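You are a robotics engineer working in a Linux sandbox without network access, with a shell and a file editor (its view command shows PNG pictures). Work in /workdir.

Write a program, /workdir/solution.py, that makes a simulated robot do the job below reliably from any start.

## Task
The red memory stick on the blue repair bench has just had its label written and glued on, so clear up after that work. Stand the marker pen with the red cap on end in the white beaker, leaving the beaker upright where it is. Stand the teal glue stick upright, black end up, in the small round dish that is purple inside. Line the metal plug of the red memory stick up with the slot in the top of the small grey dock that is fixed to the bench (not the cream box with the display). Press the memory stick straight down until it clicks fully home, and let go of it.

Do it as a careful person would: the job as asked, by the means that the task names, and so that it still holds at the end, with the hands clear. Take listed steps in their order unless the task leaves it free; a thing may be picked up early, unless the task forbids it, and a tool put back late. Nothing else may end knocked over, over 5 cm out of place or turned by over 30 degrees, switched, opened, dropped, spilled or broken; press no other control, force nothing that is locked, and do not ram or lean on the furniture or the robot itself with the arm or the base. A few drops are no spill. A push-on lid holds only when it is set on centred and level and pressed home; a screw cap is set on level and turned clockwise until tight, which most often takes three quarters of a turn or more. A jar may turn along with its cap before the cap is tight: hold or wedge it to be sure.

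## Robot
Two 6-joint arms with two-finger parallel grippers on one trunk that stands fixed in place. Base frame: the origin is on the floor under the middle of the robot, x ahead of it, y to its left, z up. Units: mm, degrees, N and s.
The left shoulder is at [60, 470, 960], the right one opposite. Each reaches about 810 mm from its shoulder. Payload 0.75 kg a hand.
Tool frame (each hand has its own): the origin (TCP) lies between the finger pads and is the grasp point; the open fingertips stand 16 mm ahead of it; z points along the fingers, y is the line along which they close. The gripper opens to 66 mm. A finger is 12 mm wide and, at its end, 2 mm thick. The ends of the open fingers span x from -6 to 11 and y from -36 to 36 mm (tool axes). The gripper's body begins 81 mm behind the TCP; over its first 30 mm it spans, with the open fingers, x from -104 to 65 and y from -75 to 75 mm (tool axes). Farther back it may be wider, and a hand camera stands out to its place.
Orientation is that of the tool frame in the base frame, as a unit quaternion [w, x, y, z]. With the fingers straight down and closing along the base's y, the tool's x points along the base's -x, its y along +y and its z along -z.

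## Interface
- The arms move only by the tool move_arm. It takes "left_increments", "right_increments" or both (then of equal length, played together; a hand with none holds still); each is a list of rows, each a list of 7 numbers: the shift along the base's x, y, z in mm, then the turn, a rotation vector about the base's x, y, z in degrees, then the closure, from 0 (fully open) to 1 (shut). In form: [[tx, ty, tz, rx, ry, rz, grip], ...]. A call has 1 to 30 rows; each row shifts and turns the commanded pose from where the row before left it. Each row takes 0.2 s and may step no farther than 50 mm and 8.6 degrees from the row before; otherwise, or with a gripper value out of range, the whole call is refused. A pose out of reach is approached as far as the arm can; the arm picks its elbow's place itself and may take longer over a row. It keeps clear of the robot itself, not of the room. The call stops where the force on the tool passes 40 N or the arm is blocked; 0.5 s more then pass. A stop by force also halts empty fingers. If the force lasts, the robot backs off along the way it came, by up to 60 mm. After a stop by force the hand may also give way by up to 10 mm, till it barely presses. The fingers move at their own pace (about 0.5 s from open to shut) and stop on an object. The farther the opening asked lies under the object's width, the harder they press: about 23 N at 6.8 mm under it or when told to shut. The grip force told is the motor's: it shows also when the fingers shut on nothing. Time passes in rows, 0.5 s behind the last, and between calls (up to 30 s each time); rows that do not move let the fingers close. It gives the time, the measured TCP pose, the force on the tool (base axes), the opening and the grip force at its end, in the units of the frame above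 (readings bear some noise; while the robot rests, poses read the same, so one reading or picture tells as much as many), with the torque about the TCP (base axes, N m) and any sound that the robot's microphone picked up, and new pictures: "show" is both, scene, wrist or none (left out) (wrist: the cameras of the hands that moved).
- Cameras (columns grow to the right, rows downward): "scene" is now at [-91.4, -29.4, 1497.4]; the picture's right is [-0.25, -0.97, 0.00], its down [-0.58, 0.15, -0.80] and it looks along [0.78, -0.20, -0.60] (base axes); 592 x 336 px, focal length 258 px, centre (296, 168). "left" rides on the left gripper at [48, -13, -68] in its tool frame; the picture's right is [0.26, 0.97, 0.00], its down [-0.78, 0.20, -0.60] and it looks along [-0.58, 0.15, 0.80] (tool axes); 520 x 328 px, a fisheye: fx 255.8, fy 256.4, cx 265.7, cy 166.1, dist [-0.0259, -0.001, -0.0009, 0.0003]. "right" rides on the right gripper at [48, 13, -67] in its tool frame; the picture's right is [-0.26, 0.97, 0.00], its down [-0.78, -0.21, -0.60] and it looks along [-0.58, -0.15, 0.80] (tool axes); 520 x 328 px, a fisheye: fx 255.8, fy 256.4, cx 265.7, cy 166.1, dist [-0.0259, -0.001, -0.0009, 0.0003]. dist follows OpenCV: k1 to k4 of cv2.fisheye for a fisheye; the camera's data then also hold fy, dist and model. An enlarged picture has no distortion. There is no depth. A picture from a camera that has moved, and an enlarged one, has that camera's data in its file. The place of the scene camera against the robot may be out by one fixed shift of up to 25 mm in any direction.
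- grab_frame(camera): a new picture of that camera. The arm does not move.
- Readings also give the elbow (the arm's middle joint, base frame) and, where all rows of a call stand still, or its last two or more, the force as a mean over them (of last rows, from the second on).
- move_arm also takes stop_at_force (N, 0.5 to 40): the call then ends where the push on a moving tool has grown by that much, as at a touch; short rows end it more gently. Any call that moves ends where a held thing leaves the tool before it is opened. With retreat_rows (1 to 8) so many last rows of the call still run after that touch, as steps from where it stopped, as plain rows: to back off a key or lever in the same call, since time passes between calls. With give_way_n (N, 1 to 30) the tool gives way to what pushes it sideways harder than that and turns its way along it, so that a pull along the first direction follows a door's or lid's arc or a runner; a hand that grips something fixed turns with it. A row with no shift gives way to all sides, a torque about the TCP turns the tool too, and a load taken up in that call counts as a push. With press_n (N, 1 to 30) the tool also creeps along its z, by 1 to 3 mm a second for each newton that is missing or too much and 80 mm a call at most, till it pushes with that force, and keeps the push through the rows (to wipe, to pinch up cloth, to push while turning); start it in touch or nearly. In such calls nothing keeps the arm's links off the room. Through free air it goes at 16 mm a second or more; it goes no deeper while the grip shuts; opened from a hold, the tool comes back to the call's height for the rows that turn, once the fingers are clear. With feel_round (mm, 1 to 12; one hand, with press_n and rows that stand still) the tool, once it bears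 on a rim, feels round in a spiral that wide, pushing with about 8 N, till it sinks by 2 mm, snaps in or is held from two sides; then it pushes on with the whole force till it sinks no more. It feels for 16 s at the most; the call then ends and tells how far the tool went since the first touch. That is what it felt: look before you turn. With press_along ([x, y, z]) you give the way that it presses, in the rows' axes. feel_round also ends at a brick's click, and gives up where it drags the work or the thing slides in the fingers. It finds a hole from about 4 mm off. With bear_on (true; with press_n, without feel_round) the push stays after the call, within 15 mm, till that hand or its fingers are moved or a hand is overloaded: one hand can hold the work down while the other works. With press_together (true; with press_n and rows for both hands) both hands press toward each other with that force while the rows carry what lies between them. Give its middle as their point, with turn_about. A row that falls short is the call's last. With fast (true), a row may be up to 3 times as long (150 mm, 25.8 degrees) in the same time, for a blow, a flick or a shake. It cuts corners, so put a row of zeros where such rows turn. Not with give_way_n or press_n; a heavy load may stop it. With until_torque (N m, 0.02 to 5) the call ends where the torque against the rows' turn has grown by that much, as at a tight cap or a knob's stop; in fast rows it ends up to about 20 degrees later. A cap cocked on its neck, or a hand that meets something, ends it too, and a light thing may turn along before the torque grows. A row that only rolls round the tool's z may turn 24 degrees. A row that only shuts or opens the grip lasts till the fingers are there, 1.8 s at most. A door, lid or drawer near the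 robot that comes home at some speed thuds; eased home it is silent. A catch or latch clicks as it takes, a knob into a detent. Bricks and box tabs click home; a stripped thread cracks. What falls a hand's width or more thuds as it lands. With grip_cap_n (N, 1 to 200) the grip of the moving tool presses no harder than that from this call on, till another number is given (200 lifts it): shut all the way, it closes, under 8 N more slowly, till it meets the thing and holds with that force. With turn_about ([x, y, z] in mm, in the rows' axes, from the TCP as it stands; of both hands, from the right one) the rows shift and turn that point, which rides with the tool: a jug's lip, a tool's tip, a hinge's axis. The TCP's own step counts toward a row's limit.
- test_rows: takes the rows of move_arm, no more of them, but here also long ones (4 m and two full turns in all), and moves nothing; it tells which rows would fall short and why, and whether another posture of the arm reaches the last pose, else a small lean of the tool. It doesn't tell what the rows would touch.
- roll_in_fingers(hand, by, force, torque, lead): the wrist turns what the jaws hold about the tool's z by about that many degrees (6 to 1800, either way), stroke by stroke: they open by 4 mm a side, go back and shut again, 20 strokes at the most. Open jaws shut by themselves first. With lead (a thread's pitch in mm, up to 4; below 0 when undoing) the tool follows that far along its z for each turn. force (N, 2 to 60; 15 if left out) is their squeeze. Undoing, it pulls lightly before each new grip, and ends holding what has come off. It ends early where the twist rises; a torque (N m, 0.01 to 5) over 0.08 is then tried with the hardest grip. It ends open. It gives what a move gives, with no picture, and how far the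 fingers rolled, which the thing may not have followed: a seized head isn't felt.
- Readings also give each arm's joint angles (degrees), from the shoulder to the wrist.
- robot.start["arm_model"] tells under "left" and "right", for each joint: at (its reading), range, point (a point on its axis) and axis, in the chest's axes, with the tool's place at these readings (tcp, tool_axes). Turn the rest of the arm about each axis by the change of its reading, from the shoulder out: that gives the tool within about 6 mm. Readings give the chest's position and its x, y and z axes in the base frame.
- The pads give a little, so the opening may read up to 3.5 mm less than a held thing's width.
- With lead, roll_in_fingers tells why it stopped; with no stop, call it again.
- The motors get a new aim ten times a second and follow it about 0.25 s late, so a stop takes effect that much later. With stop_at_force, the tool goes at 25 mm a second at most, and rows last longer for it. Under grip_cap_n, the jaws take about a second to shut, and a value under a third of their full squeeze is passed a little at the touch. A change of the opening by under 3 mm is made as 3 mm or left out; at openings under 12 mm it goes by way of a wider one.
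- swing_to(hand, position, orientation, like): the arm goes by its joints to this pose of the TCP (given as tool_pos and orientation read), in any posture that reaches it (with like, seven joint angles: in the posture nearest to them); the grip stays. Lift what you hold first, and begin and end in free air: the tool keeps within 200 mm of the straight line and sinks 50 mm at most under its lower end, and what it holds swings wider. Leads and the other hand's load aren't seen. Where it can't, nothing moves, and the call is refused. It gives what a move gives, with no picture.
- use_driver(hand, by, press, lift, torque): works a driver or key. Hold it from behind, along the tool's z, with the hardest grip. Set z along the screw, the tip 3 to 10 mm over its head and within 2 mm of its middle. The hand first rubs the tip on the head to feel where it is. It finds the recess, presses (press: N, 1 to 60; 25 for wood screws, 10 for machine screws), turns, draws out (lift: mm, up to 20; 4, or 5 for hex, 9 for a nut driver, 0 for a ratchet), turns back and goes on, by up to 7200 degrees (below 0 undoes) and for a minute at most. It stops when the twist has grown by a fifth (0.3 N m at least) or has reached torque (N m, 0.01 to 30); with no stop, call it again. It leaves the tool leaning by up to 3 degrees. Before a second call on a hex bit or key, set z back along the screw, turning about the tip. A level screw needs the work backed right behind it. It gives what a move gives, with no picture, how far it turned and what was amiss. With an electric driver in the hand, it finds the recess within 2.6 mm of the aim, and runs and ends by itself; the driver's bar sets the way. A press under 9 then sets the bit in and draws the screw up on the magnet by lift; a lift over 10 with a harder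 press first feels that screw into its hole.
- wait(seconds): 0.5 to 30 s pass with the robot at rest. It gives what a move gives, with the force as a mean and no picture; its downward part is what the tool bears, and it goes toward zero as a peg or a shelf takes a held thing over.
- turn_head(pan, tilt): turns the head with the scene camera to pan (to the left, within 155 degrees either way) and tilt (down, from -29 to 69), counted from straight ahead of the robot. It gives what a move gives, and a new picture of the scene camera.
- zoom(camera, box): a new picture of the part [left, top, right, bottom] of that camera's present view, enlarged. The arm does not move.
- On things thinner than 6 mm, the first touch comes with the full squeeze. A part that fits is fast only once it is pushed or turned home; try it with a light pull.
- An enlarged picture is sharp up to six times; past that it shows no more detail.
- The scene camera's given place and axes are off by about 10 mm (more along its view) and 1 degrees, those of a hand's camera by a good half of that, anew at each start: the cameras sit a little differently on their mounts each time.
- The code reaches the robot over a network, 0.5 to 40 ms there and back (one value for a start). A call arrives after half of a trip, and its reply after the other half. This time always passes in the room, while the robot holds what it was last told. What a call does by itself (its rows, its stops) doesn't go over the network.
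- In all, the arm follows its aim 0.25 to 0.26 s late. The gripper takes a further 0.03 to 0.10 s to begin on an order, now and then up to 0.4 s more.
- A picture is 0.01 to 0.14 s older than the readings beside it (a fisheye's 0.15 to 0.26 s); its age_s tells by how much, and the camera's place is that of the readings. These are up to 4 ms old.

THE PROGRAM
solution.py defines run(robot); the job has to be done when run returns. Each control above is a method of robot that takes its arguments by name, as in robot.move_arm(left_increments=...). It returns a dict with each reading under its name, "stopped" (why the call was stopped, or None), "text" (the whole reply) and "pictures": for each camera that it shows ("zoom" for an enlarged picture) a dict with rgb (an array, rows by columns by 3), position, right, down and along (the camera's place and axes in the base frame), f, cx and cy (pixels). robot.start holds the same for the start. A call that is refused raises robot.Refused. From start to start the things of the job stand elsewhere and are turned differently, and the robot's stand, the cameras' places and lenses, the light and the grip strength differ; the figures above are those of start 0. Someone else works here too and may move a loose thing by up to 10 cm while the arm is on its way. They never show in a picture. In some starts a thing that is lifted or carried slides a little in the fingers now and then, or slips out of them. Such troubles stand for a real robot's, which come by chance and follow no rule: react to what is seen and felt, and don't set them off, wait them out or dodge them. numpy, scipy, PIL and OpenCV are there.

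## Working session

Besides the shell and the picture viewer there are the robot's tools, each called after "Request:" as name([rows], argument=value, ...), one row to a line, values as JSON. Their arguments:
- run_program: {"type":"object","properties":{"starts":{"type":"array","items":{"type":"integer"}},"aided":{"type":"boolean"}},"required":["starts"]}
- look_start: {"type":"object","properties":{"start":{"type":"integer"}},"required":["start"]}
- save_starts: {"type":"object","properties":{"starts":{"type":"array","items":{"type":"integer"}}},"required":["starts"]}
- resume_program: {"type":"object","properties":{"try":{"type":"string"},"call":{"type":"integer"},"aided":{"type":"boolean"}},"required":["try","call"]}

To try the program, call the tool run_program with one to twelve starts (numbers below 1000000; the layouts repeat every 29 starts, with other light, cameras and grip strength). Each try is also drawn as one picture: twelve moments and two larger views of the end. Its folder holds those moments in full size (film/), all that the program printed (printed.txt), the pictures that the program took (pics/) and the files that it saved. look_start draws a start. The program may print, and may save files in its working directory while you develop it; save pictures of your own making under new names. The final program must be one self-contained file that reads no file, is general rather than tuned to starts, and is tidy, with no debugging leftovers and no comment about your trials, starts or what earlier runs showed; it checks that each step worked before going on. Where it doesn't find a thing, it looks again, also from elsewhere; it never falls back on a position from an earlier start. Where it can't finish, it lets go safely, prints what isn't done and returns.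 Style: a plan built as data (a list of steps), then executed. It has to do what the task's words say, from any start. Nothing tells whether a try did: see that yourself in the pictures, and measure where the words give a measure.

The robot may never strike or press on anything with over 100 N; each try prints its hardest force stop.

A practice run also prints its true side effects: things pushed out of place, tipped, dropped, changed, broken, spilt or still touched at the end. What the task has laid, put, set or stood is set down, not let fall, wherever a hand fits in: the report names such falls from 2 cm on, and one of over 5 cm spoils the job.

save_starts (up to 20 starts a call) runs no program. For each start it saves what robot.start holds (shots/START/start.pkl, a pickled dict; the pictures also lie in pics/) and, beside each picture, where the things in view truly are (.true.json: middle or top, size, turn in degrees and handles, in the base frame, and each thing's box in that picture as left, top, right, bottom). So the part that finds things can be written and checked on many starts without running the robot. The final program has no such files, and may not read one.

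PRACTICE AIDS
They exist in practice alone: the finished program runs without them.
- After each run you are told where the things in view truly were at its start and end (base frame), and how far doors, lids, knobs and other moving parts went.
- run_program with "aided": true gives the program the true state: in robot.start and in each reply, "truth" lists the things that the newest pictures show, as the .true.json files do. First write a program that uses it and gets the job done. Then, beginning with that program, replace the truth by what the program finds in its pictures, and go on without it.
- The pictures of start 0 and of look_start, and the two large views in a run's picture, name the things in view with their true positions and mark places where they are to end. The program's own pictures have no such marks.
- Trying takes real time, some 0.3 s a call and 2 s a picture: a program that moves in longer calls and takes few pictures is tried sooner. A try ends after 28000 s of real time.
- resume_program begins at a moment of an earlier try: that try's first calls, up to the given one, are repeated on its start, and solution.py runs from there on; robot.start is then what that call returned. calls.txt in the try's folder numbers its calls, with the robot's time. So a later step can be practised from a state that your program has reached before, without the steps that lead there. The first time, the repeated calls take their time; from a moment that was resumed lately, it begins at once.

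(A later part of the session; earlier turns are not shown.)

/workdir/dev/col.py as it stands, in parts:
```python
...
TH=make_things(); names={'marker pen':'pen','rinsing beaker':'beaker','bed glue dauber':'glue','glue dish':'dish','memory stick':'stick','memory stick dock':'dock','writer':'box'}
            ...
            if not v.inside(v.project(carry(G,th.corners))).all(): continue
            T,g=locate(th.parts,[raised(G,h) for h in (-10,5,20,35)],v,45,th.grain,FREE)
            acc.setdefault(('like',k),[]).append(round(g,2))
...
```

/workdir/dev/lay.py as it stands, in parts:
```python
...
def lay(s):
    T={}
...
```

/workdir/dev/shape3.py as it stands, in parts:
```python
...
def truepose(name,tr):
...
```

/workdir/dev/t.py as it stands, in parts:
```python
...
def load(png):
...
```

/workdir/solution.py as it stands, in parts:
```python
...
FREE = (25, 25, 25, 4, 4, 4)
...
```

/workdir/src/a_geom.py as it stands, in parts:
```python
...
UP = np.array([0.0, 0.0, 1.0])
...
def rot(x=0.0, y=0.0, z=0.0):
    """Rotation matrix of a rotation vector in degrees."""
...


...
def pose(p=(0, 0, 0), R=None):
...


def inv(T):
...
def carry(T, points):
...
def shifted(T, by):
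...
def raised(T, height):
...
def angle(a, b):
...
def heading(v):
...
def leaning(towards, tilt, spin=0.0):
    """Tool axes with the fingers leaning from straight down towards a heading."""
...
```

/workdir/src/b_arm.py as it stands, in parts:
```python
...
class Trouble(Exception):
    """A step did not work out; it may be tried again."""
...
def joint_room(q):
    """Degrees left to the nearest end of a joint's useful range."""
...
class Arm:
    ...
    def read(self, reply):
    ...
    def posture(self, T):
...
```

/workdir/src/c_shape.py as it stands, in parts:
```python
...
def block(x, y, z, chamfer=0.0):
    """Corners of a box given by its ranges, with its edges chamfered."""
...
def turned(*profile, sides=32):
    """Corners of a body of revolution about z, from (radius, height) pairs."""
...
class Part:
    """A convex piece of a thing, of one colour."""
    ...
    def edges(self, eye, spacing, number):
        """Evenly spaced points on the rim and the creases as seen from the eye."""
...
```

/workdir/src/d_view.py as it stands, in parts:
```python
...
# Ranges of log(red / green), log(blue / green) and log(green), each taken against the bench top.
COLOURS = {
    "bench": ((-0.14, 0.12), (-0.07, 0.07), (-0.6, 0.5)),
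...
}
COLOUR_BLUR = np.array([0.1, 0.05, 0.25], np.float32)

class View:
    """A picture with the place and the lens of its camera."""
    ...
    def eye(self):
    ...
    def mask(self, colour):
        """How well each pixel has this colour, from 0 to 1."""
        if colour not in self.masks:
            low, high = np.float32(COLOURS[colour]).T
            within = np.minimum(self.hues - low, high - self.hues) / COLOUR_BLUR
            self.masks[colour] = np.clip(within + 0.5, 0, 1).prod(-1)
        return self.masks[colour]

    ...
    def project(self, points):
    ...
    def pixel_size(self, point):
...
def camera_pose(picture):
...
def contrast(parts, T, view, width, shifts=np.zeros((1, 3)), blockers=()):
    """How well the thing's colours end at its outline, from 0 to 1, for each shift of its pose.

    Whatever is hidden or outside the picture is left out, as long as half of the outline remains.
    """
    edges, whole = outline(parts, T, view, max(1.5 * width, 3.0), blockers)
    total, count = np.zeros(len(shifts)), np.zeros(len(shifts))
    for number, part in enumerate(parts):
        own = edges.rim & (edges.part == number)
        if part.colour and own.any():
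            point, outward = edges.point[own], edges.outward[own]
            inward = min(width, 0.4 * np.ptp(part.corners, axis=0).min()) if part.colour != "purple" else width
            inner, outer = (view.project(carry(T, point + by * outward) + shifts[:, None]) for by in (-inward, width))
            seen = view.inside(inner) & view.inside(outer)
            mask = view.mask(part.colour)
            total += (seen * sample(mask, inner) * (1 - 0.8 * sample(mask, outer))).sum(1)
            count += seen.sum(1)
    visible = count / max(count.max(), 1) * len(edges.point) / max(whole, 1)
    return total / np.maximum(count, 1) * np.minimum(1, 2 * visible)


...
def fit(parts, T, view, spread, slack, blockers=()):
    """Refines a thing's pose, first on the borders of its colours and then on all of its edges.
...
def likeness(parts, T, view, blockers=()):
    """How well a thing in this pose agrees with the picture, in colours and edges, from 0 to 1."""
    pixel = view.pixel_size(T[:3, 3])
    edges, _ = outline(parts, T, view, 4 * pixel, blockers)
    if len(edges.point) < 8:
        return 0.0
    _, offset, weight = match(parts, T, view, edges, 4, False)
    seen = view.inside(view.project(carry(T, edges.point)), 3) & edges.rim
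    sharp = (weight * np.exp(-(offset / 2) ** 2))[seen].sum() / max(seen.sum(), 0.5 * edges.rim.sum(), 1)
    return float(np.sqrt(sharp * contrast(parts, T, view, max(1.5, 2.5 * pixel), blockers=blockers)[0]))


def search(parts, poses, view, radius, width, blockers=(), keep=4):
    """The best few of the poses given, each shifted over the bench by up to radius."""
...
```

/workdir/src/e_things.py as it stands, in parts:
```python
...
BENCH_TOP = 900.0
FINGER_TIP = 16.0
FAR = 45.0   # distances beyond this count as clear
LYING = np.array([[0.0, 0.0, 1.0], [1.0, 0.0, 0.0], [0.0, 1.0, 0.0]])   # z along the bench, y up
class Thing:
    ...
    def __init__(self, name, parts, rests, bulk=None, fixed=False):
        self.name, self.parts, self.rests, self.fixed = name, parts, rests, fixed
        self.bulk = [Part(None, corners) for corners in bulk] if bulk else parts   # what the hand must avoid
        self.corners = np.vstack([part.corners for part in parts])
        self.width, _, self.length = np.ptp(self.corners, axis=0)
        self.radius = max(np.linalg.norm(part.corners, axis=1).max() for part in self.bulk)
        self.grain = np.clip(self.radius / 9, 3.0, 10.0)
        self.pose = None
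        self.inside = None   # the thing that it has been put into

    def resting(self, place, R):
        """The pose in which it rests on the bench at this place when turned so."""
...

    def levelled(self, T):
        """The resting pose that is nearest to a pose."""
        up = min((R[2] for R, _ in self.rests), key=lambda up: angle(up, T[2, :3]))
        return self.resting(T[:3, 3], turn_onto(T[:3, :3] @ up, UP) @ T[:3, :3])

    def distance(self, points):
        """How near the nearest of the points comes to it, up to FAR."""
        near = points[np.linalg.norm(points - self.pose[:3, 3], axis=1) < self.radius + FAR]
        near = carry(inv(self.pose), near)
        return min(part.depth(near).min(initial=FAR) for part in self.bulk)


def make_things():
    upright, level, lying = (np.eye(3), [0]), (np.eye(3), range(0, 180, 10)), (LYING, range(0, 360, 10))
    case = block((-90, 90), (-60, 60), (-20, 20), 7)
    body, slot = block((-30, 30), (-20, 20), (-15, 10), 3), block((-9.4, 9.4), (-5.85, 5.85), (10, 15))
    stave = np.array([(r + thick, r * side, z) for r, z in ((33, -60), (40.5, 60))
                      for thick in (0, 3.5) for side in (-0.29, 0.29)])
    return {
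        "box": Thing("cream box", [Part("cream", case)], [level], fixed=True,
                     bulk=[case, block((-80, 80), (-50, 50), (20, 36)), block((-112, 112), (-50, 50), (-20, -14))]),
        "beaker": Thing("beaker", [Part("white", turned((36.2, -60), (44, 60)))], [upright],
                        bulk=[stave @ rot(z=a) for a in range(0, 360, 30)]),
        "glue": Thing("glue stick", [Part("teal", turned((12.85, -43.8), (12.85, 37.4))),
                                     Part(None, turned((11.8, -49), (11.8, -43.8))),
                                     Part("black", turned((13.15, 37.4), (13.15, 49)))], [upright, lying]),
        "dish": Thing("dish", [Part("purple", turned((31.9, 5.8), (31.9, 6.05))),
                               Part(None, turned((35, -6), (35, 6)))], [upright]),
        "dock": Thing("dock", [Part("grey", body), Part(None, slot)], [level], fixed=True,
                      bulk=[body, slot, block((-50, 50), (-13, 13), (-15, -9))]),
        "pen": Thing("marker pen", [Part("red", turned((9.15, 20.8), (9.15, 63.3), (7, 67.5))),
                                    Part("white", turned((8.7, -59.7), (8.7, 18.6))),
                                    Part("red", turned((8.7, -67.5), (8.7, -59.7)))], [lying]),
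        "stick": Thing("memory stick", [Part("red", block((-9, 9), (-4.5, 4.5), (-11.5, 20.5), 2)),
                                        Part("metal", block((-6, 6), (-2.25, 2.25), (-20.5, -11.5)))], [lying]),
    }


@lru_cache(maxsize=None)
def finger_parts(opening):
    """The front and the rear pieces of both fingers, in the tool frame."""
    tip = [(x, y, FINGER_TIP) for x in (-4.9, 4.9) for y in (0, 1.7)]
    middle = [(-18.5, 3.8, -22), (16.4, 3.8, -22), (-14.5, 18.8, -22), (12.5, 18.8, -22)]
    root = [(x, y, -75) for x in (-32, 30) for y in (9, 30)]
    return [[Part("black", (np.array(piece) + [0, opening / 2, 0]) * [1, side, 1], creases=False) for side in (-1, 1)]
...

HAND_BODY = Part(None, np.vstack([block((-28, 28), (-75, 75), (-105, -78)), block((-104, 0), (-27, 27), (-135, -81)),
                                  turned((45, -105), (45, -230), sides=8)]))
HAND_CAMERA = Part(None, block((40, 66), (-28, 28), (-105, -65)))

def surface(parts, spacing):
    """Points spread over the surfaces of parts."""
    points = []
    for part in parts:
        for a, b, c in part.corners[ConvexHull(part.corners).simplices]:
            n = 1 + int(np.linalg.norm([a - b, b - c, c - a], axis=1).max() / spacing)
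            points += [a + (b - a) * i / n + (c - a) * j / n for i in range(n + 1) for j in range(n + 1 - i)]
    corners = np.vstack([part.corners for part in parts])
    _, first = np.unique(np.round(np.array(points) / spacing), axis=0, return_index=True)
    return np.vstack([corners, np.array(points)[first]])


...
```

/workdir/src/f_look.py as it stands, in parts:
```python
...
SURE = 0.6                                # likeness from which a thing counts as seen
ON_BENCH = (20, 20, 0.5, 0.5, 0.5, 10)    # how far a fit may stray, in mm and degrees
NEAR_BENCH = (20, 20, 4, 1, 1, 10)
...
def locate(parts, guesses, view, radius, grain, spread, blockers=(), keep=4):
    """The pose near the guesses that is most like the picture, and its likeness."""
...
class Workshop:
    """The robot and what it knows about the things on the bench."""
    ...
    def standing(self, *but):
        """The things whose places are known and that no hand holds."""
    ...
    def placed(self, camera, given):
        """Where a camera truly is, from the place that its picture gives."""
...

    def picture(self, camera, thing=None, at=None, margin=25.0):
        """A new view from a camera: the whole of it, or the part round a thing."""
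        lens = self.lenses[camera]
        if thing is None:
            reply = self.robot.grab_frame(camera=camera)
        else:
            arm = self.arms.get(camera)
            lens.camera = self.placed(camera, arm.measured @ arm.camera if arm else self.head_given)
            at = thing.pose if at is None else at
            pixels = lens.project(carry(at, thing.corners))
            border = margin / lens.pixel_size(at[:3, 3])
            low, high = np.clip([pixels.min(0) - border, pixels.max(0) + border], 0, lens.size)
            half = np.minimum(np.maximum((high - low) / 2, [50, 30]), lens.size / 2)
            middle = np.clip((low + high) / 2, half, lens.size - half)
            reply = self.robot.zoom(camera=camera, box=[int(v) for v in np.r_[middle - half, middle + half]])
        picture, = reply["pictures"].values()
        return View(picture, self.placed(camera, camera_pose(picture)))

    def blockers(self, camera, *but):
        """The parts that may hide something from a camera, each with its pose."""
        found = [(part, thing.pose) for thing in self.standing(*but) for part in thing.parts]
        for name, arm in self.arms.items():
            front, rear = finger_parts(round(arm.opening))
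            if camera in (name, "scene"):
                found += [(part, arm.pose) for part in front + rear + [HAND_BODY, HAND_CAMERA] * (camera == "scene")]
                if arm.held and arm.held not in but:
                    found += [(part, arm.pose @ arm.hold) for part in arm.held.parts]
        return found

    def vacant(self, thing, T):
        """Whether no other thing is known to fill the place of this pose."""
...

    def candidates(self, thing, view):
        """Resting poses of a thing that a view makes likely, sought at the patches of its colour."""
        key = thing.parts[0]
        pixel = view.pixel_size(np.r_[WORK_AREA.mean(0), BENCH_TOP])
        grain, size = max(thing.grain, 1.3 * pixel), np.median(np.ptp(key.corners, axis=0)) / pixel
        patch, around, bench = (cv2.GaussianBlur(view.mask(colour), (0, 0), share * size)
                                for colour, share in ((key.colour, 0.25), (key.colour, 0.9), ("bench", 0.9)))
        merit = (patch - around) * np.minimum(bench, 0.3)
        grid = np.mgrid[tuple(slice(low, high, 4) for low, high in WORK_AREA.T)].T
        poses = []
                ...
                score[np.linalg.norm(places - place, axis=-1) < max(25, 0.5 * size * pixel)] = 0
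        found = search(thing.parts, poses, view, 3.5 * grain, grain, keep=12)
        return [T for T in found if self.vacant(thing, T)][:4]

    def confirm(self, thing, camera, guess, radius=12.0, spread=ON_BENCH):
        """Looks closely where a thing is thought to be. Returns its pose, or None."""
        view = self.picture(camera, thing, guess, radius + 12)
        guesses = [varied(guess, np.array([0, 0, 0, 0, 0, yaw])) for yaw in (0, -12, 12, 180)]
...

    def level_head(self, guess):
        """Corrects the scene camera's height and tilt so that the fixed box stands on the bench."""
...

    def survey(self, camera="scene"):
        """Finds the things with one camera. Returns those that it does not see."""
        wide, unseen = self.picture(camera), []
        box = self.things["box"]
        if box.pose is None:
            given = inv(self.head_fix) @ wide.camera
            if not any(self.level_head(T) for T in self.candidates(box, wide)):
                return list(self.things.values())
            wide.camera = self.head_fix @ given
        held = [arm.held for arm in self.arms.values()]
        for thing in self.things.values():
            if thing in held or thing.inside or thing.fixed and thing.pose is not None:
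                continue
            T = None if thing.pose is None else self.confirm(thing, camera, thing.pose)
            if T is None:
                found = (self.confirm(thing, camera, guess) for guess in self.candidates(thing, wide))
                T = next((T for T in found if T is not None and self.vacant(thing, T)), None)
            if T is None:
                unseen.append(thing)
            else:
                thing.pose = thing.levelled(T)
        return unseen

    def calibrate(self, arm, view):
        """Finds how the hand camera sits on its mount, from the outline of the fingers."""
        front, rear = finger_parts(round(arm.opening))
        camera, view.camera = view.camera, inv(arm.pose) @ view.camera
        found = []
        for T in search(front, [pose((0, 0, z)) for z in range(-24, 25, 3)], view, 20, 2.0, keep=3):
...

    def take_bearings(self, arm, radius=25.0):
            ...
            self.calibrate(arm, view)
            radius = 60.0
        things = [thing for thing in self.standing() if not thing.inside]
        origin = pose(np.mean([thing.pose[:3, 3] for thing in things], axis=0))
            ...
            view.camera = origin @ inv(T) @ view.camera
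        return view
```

View /tmp/a.png

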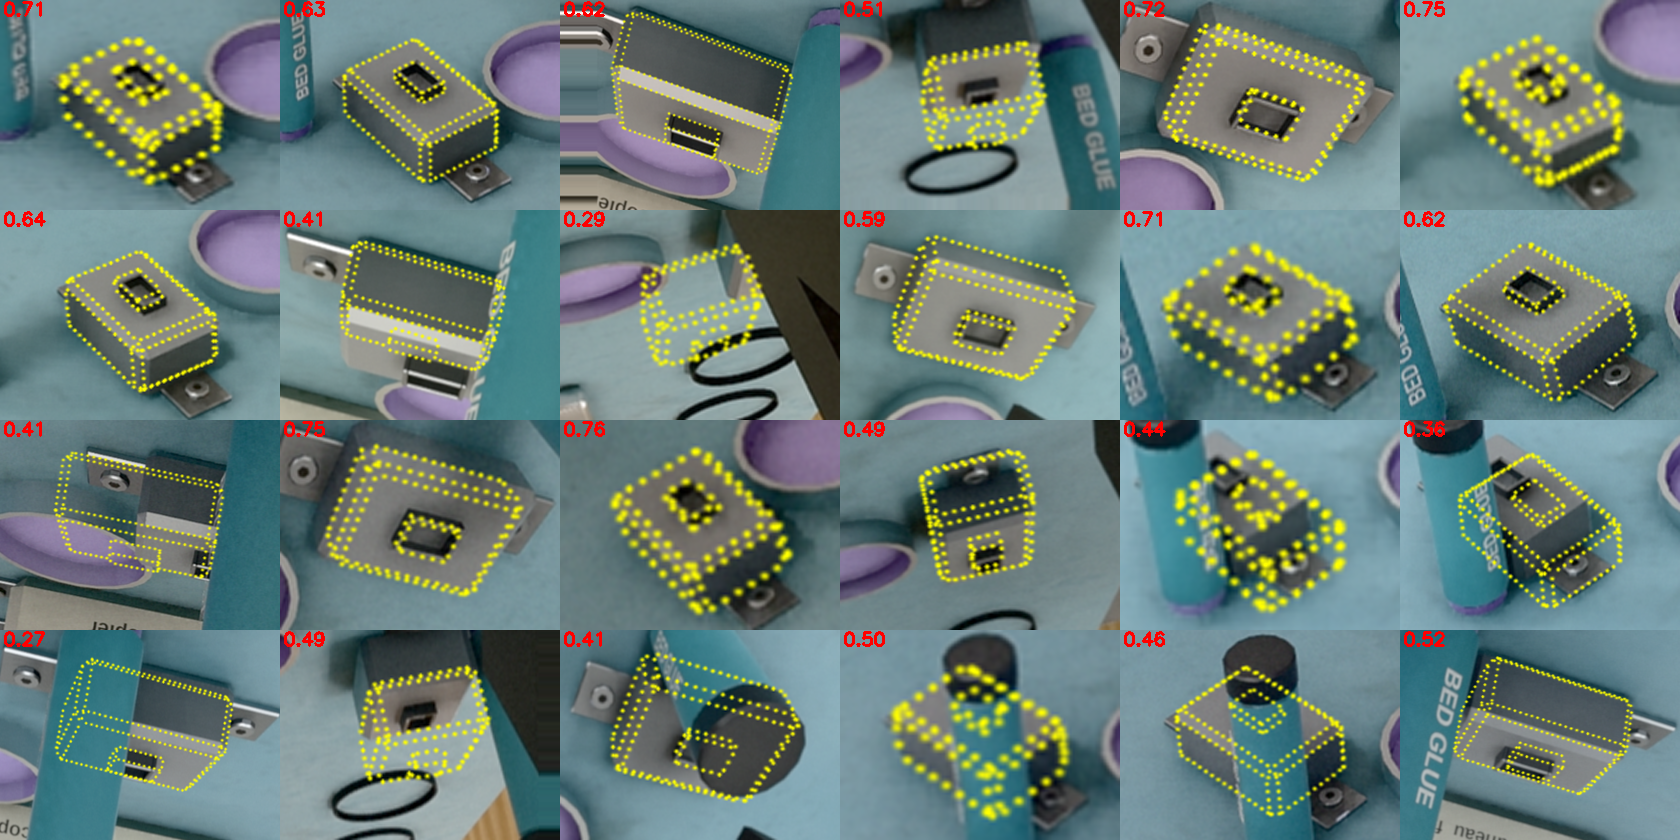

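```bash
cd /workdir && python - <<'E'
s=open('/workdir/src/d_view.py').read()
a=s.index('COLOURS = {'); b=s.index('COLOUR_BLUR')
s=s[:a]+'''ANY = (-9, 9)
COLOURS = {
    "bench": [((-0.14, 0.12), (-0.07, 0.07), (-0.6, 0.5))],
    "red": [((0.85, 9), ANY, ANY)],
    "teal": [((-9, -0.25), (-0.1, 0.3), (-1.8, 0.4))],
    "purple": [((0.15, 0.85), (0.17, 9), (-1.7, 9))],
    "white": [((0.15, 0.48), (-0.15, 0.06), (-0.3, 9))],
    "cream": [((0.18, 0.55), (-0.42, -0.125), (-1.0, 9))],
    "grey": [((0.13, 0.45), (-0.15, 0.08), (-1.4, 0.3)), ((-0.14, 0.45), (-0.17, 0.12), (-2.0, -0.75))],
    "metal": [((0.1, 0.6), (-0.25, 0.1), ANY)],
    "black": [(ANY, ANY, (-9, -0.85))],
}
'''+s[b:]
s=s.replace('''            low, high = np.float32(COLOURS[colour]).T
            within = np.minimum(self.hues - low, high - self.hues) / COLOUR_BLUR
            self.masks[colour] = np.clip(within + 0.5, 0, 1).prod(-1)
''','''            within = [np.minimum(self.hues - low, high - self.hues) / COLOUR_BLUR
                      for low, high in np.float32(COLOURS[colour]).swapaxes(1, 2)]
            self.masks[colour] = np.clip(np.array(within) + 0.5, 0, 1).prod(-1).max(0)
''')
open('/workdir/src/d_view.py','w').write(s)
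s=open('/workdir/src/e_things.py').read()
s=s.replace('Part(None, slot)]','Part("black", slot)]')
open('/workdir/src/e_things.py','w').write(s)
s=open('/workdir/dev/col.py').read()
s=s.replace("T,g=locate(th.parts,[raised(G,h) for h in (-10,5,20,35)],v,45,th.grain,FREE)","""bl=[]
            if k in ('dock','dish'):
                Gg=truepose('bed glue dauber',tr); Tg,gg=locate(TH['glue'].parts,[raised(Gg,h) for h in (-10,5,20,35)],v,45,5,FREE)
                if gg>.6: bl=[(p,Tg) for p in TH['glue'].parts]
            T,g=locate(th.parts,[raised(G,h) for h in (-10,5,20,35)],v,45,th.grain,FREE,bl)""")
open('/workdir/dev/col.py','w').write(s)
E
python dev/col.py | grep like
```

```text
('like', 'pen') [0.29, 0.46, 0.51, 0.9, 0.92, 0.92, 0.92, 0.92, 0.92, 0.93, 0.93, 0.94, 0.94, 0.94, 0.94, 0.94, 0.94, 0.94, 0.95, 0.95, 0.95, 0.95, 0.95, 0.96, 0.96, 0.97, 0.97, 0.97]
('like', 'beaker') [0.65, 0.67, 0.72, 0.83, 0.84, 0.88, 0.89, 0.92, 0.93, 0.93, 0.94, 0.94, 0.98, 0.98, 0.99, 0.99, 1.0, 1.0, 1.0, 1.0, 1.0, 1.0]
('like', 'glue') [0.81, 0.82, 0.84, 0.87, 0.87, 0.87, 0.88, 0.88, 0.93, 0.94, 0.94, 0.94, 0.94, 0.95, 0.95, 0.95, 0.96]
('like', 'dish') [0.0, 0.0, 0.42, 0.47, 0.71, 0.71, 0.75, 0.8, 0.82, 0.84, 0.85, 0.86, 0.86, 0.86, 0.88, 0.9, 0.91, 0.91, 0.91, 0.91, 0.92, 0.92, 0.93, 0.93, 0.93, 0.95, 0.95, 0.95, 0.96, 0.96, 0.96, 0.96, 0.97, 0.97, 0.98]
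('like', 'stick') [0.46, 0.86, 0.88, 0.89, 0.9, 0.9, 0.9, 0.9, 0.91, 0.91, 0.91, 0.91, 0.93, 0.95, 0.95, 0.96]
('like', 'dock') [0.41, 0.53, 0.62, 0.67, 0.68, 0.69, 0.72, 0.72, 0.72, 0.72, 0.76, 0.77, 0.78, 0.79, 0.83, 0.83, 0.84, 0.84, 0.85, 0.85, 0.86, 0.86, 0.88, 0.89]
('like', 'box') [0.59, 0.65, 0.66, 0.77, 0.84, 0.87, 0.89, 0.94, 0.95, 0.97, 0.98, 0.98, 0.98, 0.98, 0.99, 0.99, 0.99]
```

View /tmp/a.png

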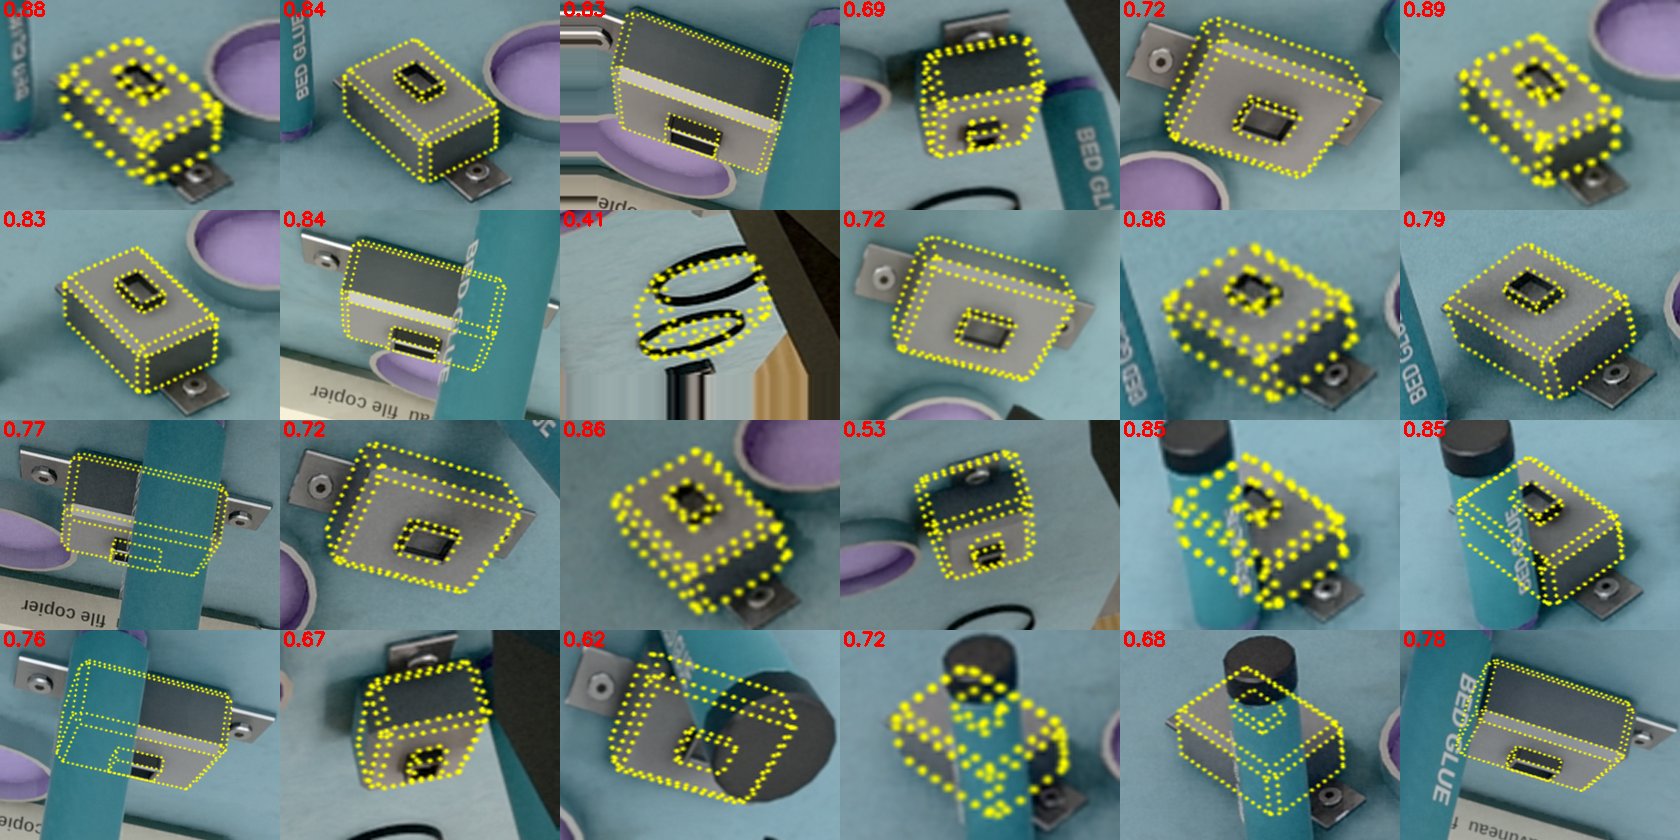

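```bash
cd /workdir && python - <<'E'
s=open('/workdir/src/e_things.py').read()
a=s.index('    def levelled'); b=s.index('    def distance')
s=s[:a]+'''    def levelled(self, T):
        """The resting pose that is nearest to a pose."""
        R, yaws = max(self.rests, key=lambda rest: abs(rest[0][2] @ T[2, :3]) + 0.3 * (rest[0] is LYING))
        return self.resting(T[:3, 3], rot(z=heading(T[:3, :3] @ R[0]) * (len(yaws) > 1)) @ R)

'''+s[b:]
s=s.replace('''@lru_cache(maxsize=None)
def hand_points(opening):
    front, rear = finger_parts(opening)
    return np.vstack([surface(front, 6), surface([*rear, HAND_BODY, HAND_CAMERA], 14)])
''','''@lru_cache(maxsize=None)
def hand_points(opening):
    """Points on the fronts of the fingers, and on the rest of the hand."""
    front, rear = finger_parts(opening)
    return surface(front, 6), surface(rear + HAND_BODY, 12)
''')
a=s.index('HAND_BODY = '); b=s.index('def surface')
s=s[:a]+'''HAND_BODY = [Part(None, corners) for corners in (
    block((-28, 28), (-75, 75), (-105, -78)), block((-104, 0), (-27, 27), (-135, -81)),
    block((40, 66), (-28, 28), (-105, -65)), turned((45, -105), (45, -230), sides=8))]


'''+s[b:]
s=s.replace('''        self.pose = None
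''','''        self.points = surface(parts, 12)
        self.pose = None
''')
a=s.index('def surface'); b=s.index('@lru_cache(maxsize=None)\ndef hand_points')
surf=s[a:b]; s=s[:a]+s[b:]
open('/workdir/src/e_things.py','w').write(s)
open('/workdir/src/c_shape.py','a').write(surf)

s=open('/workdir/src/f_look.py').read()
s=s.replace('''front + rear + [HAND_BODY, HAND_CAMERA] * (camera == "scene")''','''front + rear + HAND_BODY * (camera == "scene")''')
s=s.replace('''        found = search(thing.parts, poses, view, 3.5 * grain, grain, keep=12)
        return [T for T in found if self.vacant(thing, T)][:4]
''','''        blockers = self.blockers(camera, thing)
        found = [fit(thing.parts, T, view, ON_BENCH, 2 * grain, blockers)
                 for T in search(thing.parts, poses, view, 3.5 * grain, grain, keep=12)]
        found = [T for T in found if self.vacant(thing, T)]
        return sorted(found, key=lambda T: -likeness(thing.parts, T, view, blockers))[:3]
''').replace("def candidates(self, thing, view):","def candidates(self, thing, camera, view):")
a=s.index('    def picture('); b=s.index('    def blockers')
s=s[:a]+'''    def picture(self, camera, points=None, margin=25.0):
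        """A new view from a camera: the whole of it, or the part round some points."""
        lens, arm = self.lenses[camera], self.arms.get(camera)
        if points is None:
            reply = self.robot.grab_frame(camera=camera)
        else:
            lens.camera = self.placed(camera, arm.measured @ arm.camera if arm else self.head_given)
            pixels, border = lens.project(points), margin / lens.pixel_size(points.mean(0))
            low, high = np.clip([pixels.min(0) - border, pixels.max(0) + border], 0, lens.size)
            half = np.minimum(np.maximum((high - low) / 2, [50, 30]), lens.size / 2)
            middle = np.clip((low + high) / 2, half, lens.size - half)
            reply = self.robot.zoom(camera=camera, box=[int(v) for v in np.r_[middle - half, middle + half]])
        picture, = reply["pictures"].values()
        return View(picture, self.placed(camera, camera_pose(picture)))

'''+s[b:]
s=s.replace("view = self.picture(camera, thing, guess, radius + 12)","view = self.picture(camera, carry(guess, thing.corners), radius + 12)")
a=s.index('    def survey('); b=s.index('    def calibrate')
s=s[:a]+'''    def survey(self, camera="scene"):
        """Finds the things with one camera. Returns those that it does not see."""
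        box, views, unseen = self.things["box"], {}, []
        if box.pose is None and not (camera == "scene" and any(
                self.level_head(T) for T in self.candidates(box, camera, self.picture(camera)))):
            return list(self.things.values())

        def guesses(thing):
            if thing.pose is not None:
                yield thing.pose
            for margin in (260.0, None):
                if margin not in views:
                    views[margin] = self.picture(camera, margin and carry(box.pose, box.corners), margin)
                yield from self.candidates(thing, camera, views[margin])

        held = [arm.held for arm in self.arms.values()]
        for thing in self.things.values():
            if thing in held or thing.inside or thing is box:
                continue
            found = (self.confirm(thing, camera, guess) for guess in guesses(thing))
            T = next((T for T in found if T is not None and self.vacant(thing, T)), None)
            if T is None:
                unseen.append(thing)
            else:
                thing.pose = thing.levelled(T)
        return unseen

'''+s[b:]
s=s.replace("            radius = 60.0\n","            radius = 49.0\n")
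s+='''    def sight(self, arm, thing):
        """Finds a resting thing exactly, with the camera of a hand that is near it."""
        T = self.confirm(thing, arm.name, thing.pose, spread=NEAR_BENCH)
        if T is None:
            raise Trouble(f"the {thing.name} is not where it was")
        thing.pose = thing.levelled(T)
        arm.shift[2] += thing.pose[2, 3] - T[2, 3]

    def inspect_hold(self, arm):
        """Finds how the held thing sits in the fingers. Returns the likeness of that."""
        thing = arm.held
        view = self.picture(arm.name, carry(arm.pose @ arm.hold, thing.corners), 12)
        view.camera = inv(arm.pose) @ view.camera
        pads = pose((0, 0, FINGER_TIP - 5))
        guesses = [pose((0, 0, z)) @ pads @ pose(R=rot(y=swing)) @ inv(pads) @ arm.hold
                   for z in (0, -4, 4) for swing in (0, -8, 8, -18, 18, -30, 30)]
        front, rear = finger_parts(round(arm.opening))
        T, like = locate(thing.parts, guesses, view, 10.0, 3.0, (5, 0.7, 5, 1.5, 6, 1.5),
                         [(part, np.eye(4)) for part in front + rear])
        if like > SURE:
            arm.hold = T
        return like


'''
s=s.replace("        return view\n\n\n    def sight","        return view\n\n    def sight")
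open('/workdir/src/f_look.py','w').write(s)
s=open('/workdir/src/d_view.py').read()
s=s.replace("as long as half of the outline remains","as long as a third of the outline remains").replace("np.minimum(1, 2 * visible)","np.minimum(1, 3 * visible)").replace("0.5 * edges.rim.sum(), 1)","edges.rim.sum() / 3, 1)")
open('/workdir/src/d_view.py','w').write(s)
E
cat > src/g_plan.py <<'E'
# ---------------------------------------------------------------- planning

APPROACH = 40.0   # from where the fingers go straight at a thing
LIFT = 45.0

Grip = namedtuple("Grip", "arm hold opening merit")   # hold: the thing's pose in the tool frame
Seat = namedtuple("Seat", "entry final merit")        # poses of the thing, against its target


def backed(T, distance):
    return T @ pose((0, 0, -distance))


def room(shop, T, opening, ignore=(), load=None):
    """The hand's distance, with the points of its load, from the bench and the things on it."""
    tips, rest = hand_points(round(opening))
    rest = carry(T, rest if load is None else np.vstack([rest, load]))
    points = np.vstack([carry(T, tips), rest])
    return min([rest[:, 2].min() - BENCH_TOP, FAR] + [thing.distance(points) for thing in shop.standing(*ignore)])


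def ease(shop, arm, poses, opening, ignore=()):
    """How comfortably a hand takes these poses: None if it cannot, else up to about 2."""
    postures = [arm.posture(T) for T in poses]
    joints = min(map(joint_room, postures))
    if joints < 1:
        return None
    space = min(room(shop, T, opening, ignore) for T in poses)
    if space < 3:
        return None
    return 2 - np.exp(-joints / 6) - np.exp(-(space - 3) / 7) - (max(abs(q[3]) for q in postures) / 170) ** 2


def grip_poses(thing, stations):
    """Tool poses in which the fingers can close on a resting thing, at stations along its axis."""
    middle, axis = thing.pose[:3, 3], thing.pose[:3, 2]
    if abs(axis[2]) > 0.9:
        for towards, tilt, station in itertools.product(range(0, 360, 15), (35, 45, 55, 65), stations):
            yield backed(pose(middle + axis * station, leaning(towards, tilt)), 5)
        return
    for way, tilt, spin, station in itertools.product((1, -1), range(0, 51, 5), (0, 180), stations):
        R = leaning(heading(way * axis), tilt, spin)
        height = BENCH_TOP + 0.7 + FINGER_TIP * abs(R[2, 2]) + 4.9 * abs(R[2, 0])
        yield backed(pose(middle + axis * station, R), (height - middle[2]) / abs(R[2, 2]))


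def grips(shop, arms, thing, stations):
    """The ways in which the arms can pick a thing up."""
    width = np.ptp(thing.corners @ thing.pose[:3, :3].T @ np.cross(thing.pose[:3, 2], UP + [0.01, 0, 0]))
    width = thing.width if abs(thing.pose[2, 2]) > 0.9 else width
    for arm, T in itertools.product(arms, grip_poses(thing, stations)):
        for play, loss in ((16, 0.0), (9, 0.25)):
            merit = ease(shop, arm, [T, backed(T, APPROACH), raised(T, LIFT)], width + play, [thing])
            if merit is not None:
                yield Grip(arm, inv(T) @ thing.pose, width + play, merit - loss)
                break


def seats(shop, step, arm, hold):
    """The ways in which an arm can stand a thing that it holds so in the step's target."""
    thing, target = shop.things[step.thing], shop.things[step.into]
    flip = rot(x=180.0 * (inv(hold)[2, 3] < 0 and step.either_end))
    for yaw, lean in itertools.product(step.yaws, step.leans):
        R = rot(z=yaw) @ flip
        tip = rot(*(lean * R @ hold[1, :3]))
        up = tip @ UP
        foot = (step.floor + thing.width / 2 * np.sin(np.radians(abs(lean)))) * UP - thing.length / 3 * up * [1, 1, 0]
        final = pose(foot + up * thing.length / 2, tip @ R)
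        entry = shifted(final, up * step.depth)
        merit = ease(shop, arm, [target.pose @ T @ inv(hold) for T in (final, entry)], thing.width + 10, [thing])
        if merit is not None:
            yield Seat(entry, final, merit - abs(lean) / 60)


def best_way(shop, step, arms, known=None):
    """The best grip that both picks the step's thing up and seats it, or None."""
    known = {} if known is None else known
    best = None
    for grip in grips(shop, arms, shop.things[step.thing], step.stations):
        tool = inv(grip.hold)
        kind = (grip.arm.name, *np.round(tool[2], 1), *np.round(tool[0, :3], 1) * (len(step.yaws) < 3))
        if kind not in known:
            known[kind] = max((seat.merit for seat in seats(shop, step, grip.arm, grip.hold)), default=None)
        if known[kind] is not None:
            merit = grip.merit + known[kind] + step.liking(grip.hold)
            if best is None or merit > best.merit:
                best = grip._replace(merit=merit)
    return best


E
cat > src/y_steps.py <<'E'
# -------------------------------------------------------------------- plan

Step = namedtuple("Step", "words thing into stations either_end yaws leans floor depth liking")

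PLAN = [
    Step("stand the marker pen in the beaker", "pen", "beaker", stations=(-56, -47, 47, 54), either_end=True,
         yaws=range(0, 360, 15), leans=(0, -8, 8, -16, 16), floor=-53.0, depth=135.0,
         liking=lambda hold: 0.2 * (hold[0, 3] < 0)),
    Step("stand the glue stick in the dish", "glue", "dish", stations=(8, 20), either_end=False,
         yaws=range(0, 360, 15), leans=(0,), floor=-3.0, depth=35.0, liking=lambda hold: 0.0),
    Step("press the memory stick into the dock", "stick", "dock", stations=(12,), either_end=False,
         yaws=(0, 180), leans=(0,), floor=6.0, depth=20.0, liking=lambda hold: 0.0),
]
E
cat > dev/plan.py <<'E'
exec(open('/workdir/dev/t.py').read())
exec(open('/workdir/dev/lay.py').read().split('if __name')[0])
class R: pass
def world(s):
    r=R(); r.start=pickle.load(open(f'/workdir/shots/{s}/start.pkl','rb')); W=Workshop(r); L=lay(s); d=np.array(L['memory stick dock']['centre'])*[1,1,0]; T=W.things
    for n,k in {'rinsing beaker':'beaker','bed glue dauber':'glue','glue dish':'dish'}.items(): T[k].pose=T[k].resting(L[n]['centre'],np.eye(3))
    T['pen'].pose=T['pen'].resting(L['marker pen']['centre'],rot(z=L['marker pen']['yaw'])@LYING)
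    T['stick'].pose=T['stick'].resting(d+[-134,-77,0],rot(z=45)@LYING); T['dock'].pose=T['dock'].resting(d,rot(z=45)); T['box'].pose=T['box'].resting(d+[127,-127,0],rot(z=45))
    return W
def desc(W,arm,T,op,ig):
    return 'hd%4.0f t%2.0f %s j%2.0f r%2.0f'%(heading(T[:3,2]),angle(T[:3,2],-UP),'lo' if T[2,0]<0 else 'up',joint_room(arm.posture(T)),room(W,T,op,ig))
if __name__=='__main__':
  for s in range(29):
    W=world(s); out=[]; t=time.time()
    for st in PLAN:
        th=W.things[st.thing]; tg=W.things[st.into]; g=best_way(W,st,W.arms.values())
        if g is None: out.append('NONE'.ljust(55))
        else:
            se=max(seats(W,st,g.arm,g.hold),key=lambda x:x.merit)
            out.append('%s %.1f %s>%s l%2.0f'%(g.arm.name[0],g.merit,desc(W,g.arm,th.pose@inv(g.hold),g.opening,[th]),desc(W,g.arm,tg.pose@se.final@inv(g.hold),th.width+10,[th]),min(angle(se.final[:3,2],UP),angle(se.final[:3,2],-UP))))
        th.pose=tg.pose@pose((0,0,st.floor+th.length/2))
    print('%2d'%s,' | '.join(out),round(time.time()-t,1),flush=True)
E
timeout 500 python dev/plan.py
```

```text
 0 NONE                                                    | r 3.9 hd  60 t45 lo j24 r45>hd  45 t45 lo j27 r25 l 0 | l 3.0 hd-135 t35 lo j19 r12>hd -45 t55 up j 5 r19 l 0 2.4
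 1 r 3.1 hd 100 t40 up j16 r 9>hd  30 t50 lo j23 r12 l 0 | l 4.0 hd -30 t35 lo j25 r43>hd -45 t35 lo j32 r37 l 0 | l 3.1 hd-135 t20 up j34 r28>hd -45 t70 lo j16 r18 l 0 1.7
 2 NONE                                                    | l 3.9 hd  30 t45 lo j36 r38>hd -45 t45 lo j28 r36 l 0 | l 3.0 hd-135 t35 lo j19 r12>hd -45 t55 up j 5 r19 l 0 1.7
 3 NONE                                                    | l 3.9 hd -60 t35 lo j39 r33>hd -30 t35 lo j24 r36 l 0 | l 3.0 hd-135 t35 lo j19 r12>hd -45 t55 up j 5 r19 l 0 2.1
 4 r 3.2 hd 135 t20 lo j19 r32>hd  45 t62 up j20 r10 l 8 | l 4.0 hd -45 t35 lo j28 r39>hd -45 t35 lo j30 r39 l 0 | l 2.3 hd-135 t15 up j22 r11>hd -45 t75 lo j11 r10 l 0 8.0
 5 NONE                                                    | l 4.0 hd -30 t35 lo j30 r33>hd -45 t35 lo j36 r45 l 0 | NONE                                                    1.3
 6 NONE                                                    | l 4.0 hd -30 t35 lo j24 r45>hd -45 t35 lo j36 r41 l 0 | l 3.1 hd-135 t35 lo j28 r 9>hd -45 t55 up j11 r19 l 0 1.3
 7 NONE                                                    | l 4.0 hd -30 t35 lo j28 r45>hd -45 t35 lo j33 r45 l 0 | l 2.7 hd-135 t40 lo j14 r 5>hd -45 t50 up j15 r19 l 0 2.5
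 8 r 3.3 hd  57 t35 up j30 r14>hd  30 t55 lo j17 r10 l 0 | l 3.9 hd -45 t45 lo j25 r42>hd -45 t45 lo j27 r45 l 0 | NONE                                                    1.5
 9 r 3.1 hd -39 t25 lo j16 r21>hd  15 t57 up j20 r10 l 8 | l 3.9 hd -60 t45 lo j23 r45>hd -45 t45 lo j27 r45 l 0 | l 3.0 hd-135 t35 lo j19 r12>hd -45 t55 up j 5 r19 l 0 7.3
10 NONE                                                    | l 4.0 hd -30 t35 lo j26 r45>hd -45 t35 lo j32 r45 l 0 | NONE                                                    1.1
11 r 3.6 hd -24 t30 lo j28 r28>hd  45 t60 up j23 r 9 l 0 | l 3.9 hd -15 t45 lo j27 r45>hd -45 t45 lo j23 r42 l 0 | NONE                                                    4.7
12 r 3.6 hd -17 t30 lo j31 r28>hd  -0 t60 up j23 r 9 l 0 | l 3.9 hd-105 t45 lo j32 r44>hd -30 t45 lo j27 r37 l 0 | l 3.0 hd-135 t35 lo j19 r12>hd -45 t55 up j 5 r19 l 0 4.1
13 r 3.4 hd -26 t35 lo j17 r16>hd  45 t55 up j25 r 9 l 0 | l 3.9 hd -15 t45 lo j31 r45>hd -30 t45 lo j28 r42 l 0 | l 3.0 hd-135 t35 lo j19 r12>hd -45 t55 up j 5 r19 l 0 3.0
14 NONE                                                    | l 4.0 hd -30 t35 lo j29 r33>hd -45 t35 lo j35 r45 l 0 | NONE                                                    1.0
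15 r 2.4 hd 133 t15 lo j15 r34>hd  -0 t67 up j23 r 7 l 8 | l 4.0 hd -45 t35 lo j29 r40>hd -45 t35 lo j31 r44 l 0 | NONE                                                    5.5
16 NONE                                                    | l 4.0 hd -45 t35 lo j27 r45>hd -45 t35 lo j31 r45 l 0 | NONE                                                    1.7
17 NONE                                                    | l 4.0 hd -45 t35 lo j30 r32>hd -45 t35 lo j32 r45 l 0 | NONE                                                    1.1
18 r 3.7 hd -27 t40 lo j24 r22>hd  45 t50 up j29 r12 l 0 | l 3.9 hd  15 t45 lo j36 r39>hd -45 t45 lo j28 r40 l 0 | l 3.0 hd-135 t35 lo j19 r12>hd -45 t55 up j 5 r19 l 0 5.2
19 NONE                                                    | l 4.0 hd -45 t35 lo j26 r45>hd -45 t35 lo j35 r41 l 0 | NONE                                                    3.7
20 NONE                                                    | l 4.0 hd -45 t35 lo j30 r39>hd -45 t35 lo j28 r40 l 0 | l 2.8 hd-135 t40 lo j18 r 5>hd -45 t50 up j10 r19 l 0 1.2
21 NONE                                                    | l 3.9 hd -15 t45 lo j21 r35>hd -45 t45 lo j26 r39 l 0 | l 3.1 hd-135 t20 up j20 r28>hd -45 t70 lo j17 r18 l 0 1.4
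22 r 3.5 hd 106 t25 lo j30 r22>hd  15 t57 up j30 r12 l 8 | l 4.0 hd -60 t35 lo j23 r45>hd -30 t35 lo j23 r43 l 0 | l 3.2 hd-135 t35 lo j47 r12>hd -45 t55 up j12 r19 l 0 7.5
23 r 3.5 hd -22 t35 lo j18 r25>hd  45 t55 up j26 r 9 l 0 | l 3.9 hd -60 t45 lo j26 r28>hd -45 t45 lo j28 r40 l 0 | l 3.0 hd-135 t35 lo j19 r12>hd -45 t55 up j 5 r19 l 0 2.4
24 NONE                                                    | l 3.9 hd -15 t45 lo j28 r40>hd -45 t45 lo j25 r34 l 0 | l 3.0 hd-135 t35 lo j19 r12>hd -45 t55 up j 5 r19 l 0 0.9
25 r 3.7 hd -12 t35 lo j31 r25>hd  45 t55 up j27 r11 l 0 | l 3.9 hd -45 t35 lo j28 r45>hd -30 t35 lo j26 r38 l 0 | l 3.0 hd-135 t35 lo j19 r12>hd -45 t55 up j 5 r19 l 0 4.3
26 NONE                                                    | l 3.9 hd -15 t45 lo j30 r30>hd -45 t45 lo j22 r40 l 0 | NONE                                                    0.7
27 NONE                                                    | l 4.0 hd -30 t35 lo j24 r45>hd -45 t35 lo j34 r41 l 0 | l 3.2 hd-135 t35 lo j28 r12>hd -45 t55 up j11 r19 l 0 1.9
28 r 3.1 hd 124 t35 lo j13 r25>hd   0 t55 up j29 r 9 l 0 | l 3.9 hd -45 t35 lo j23 r45>hd -30 t35 lo j24 r36 l 0 | l 3.0 hd-135 t35 lo j19 r12>hd -45 t55 up j 5 r19 l 0 3.2
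```

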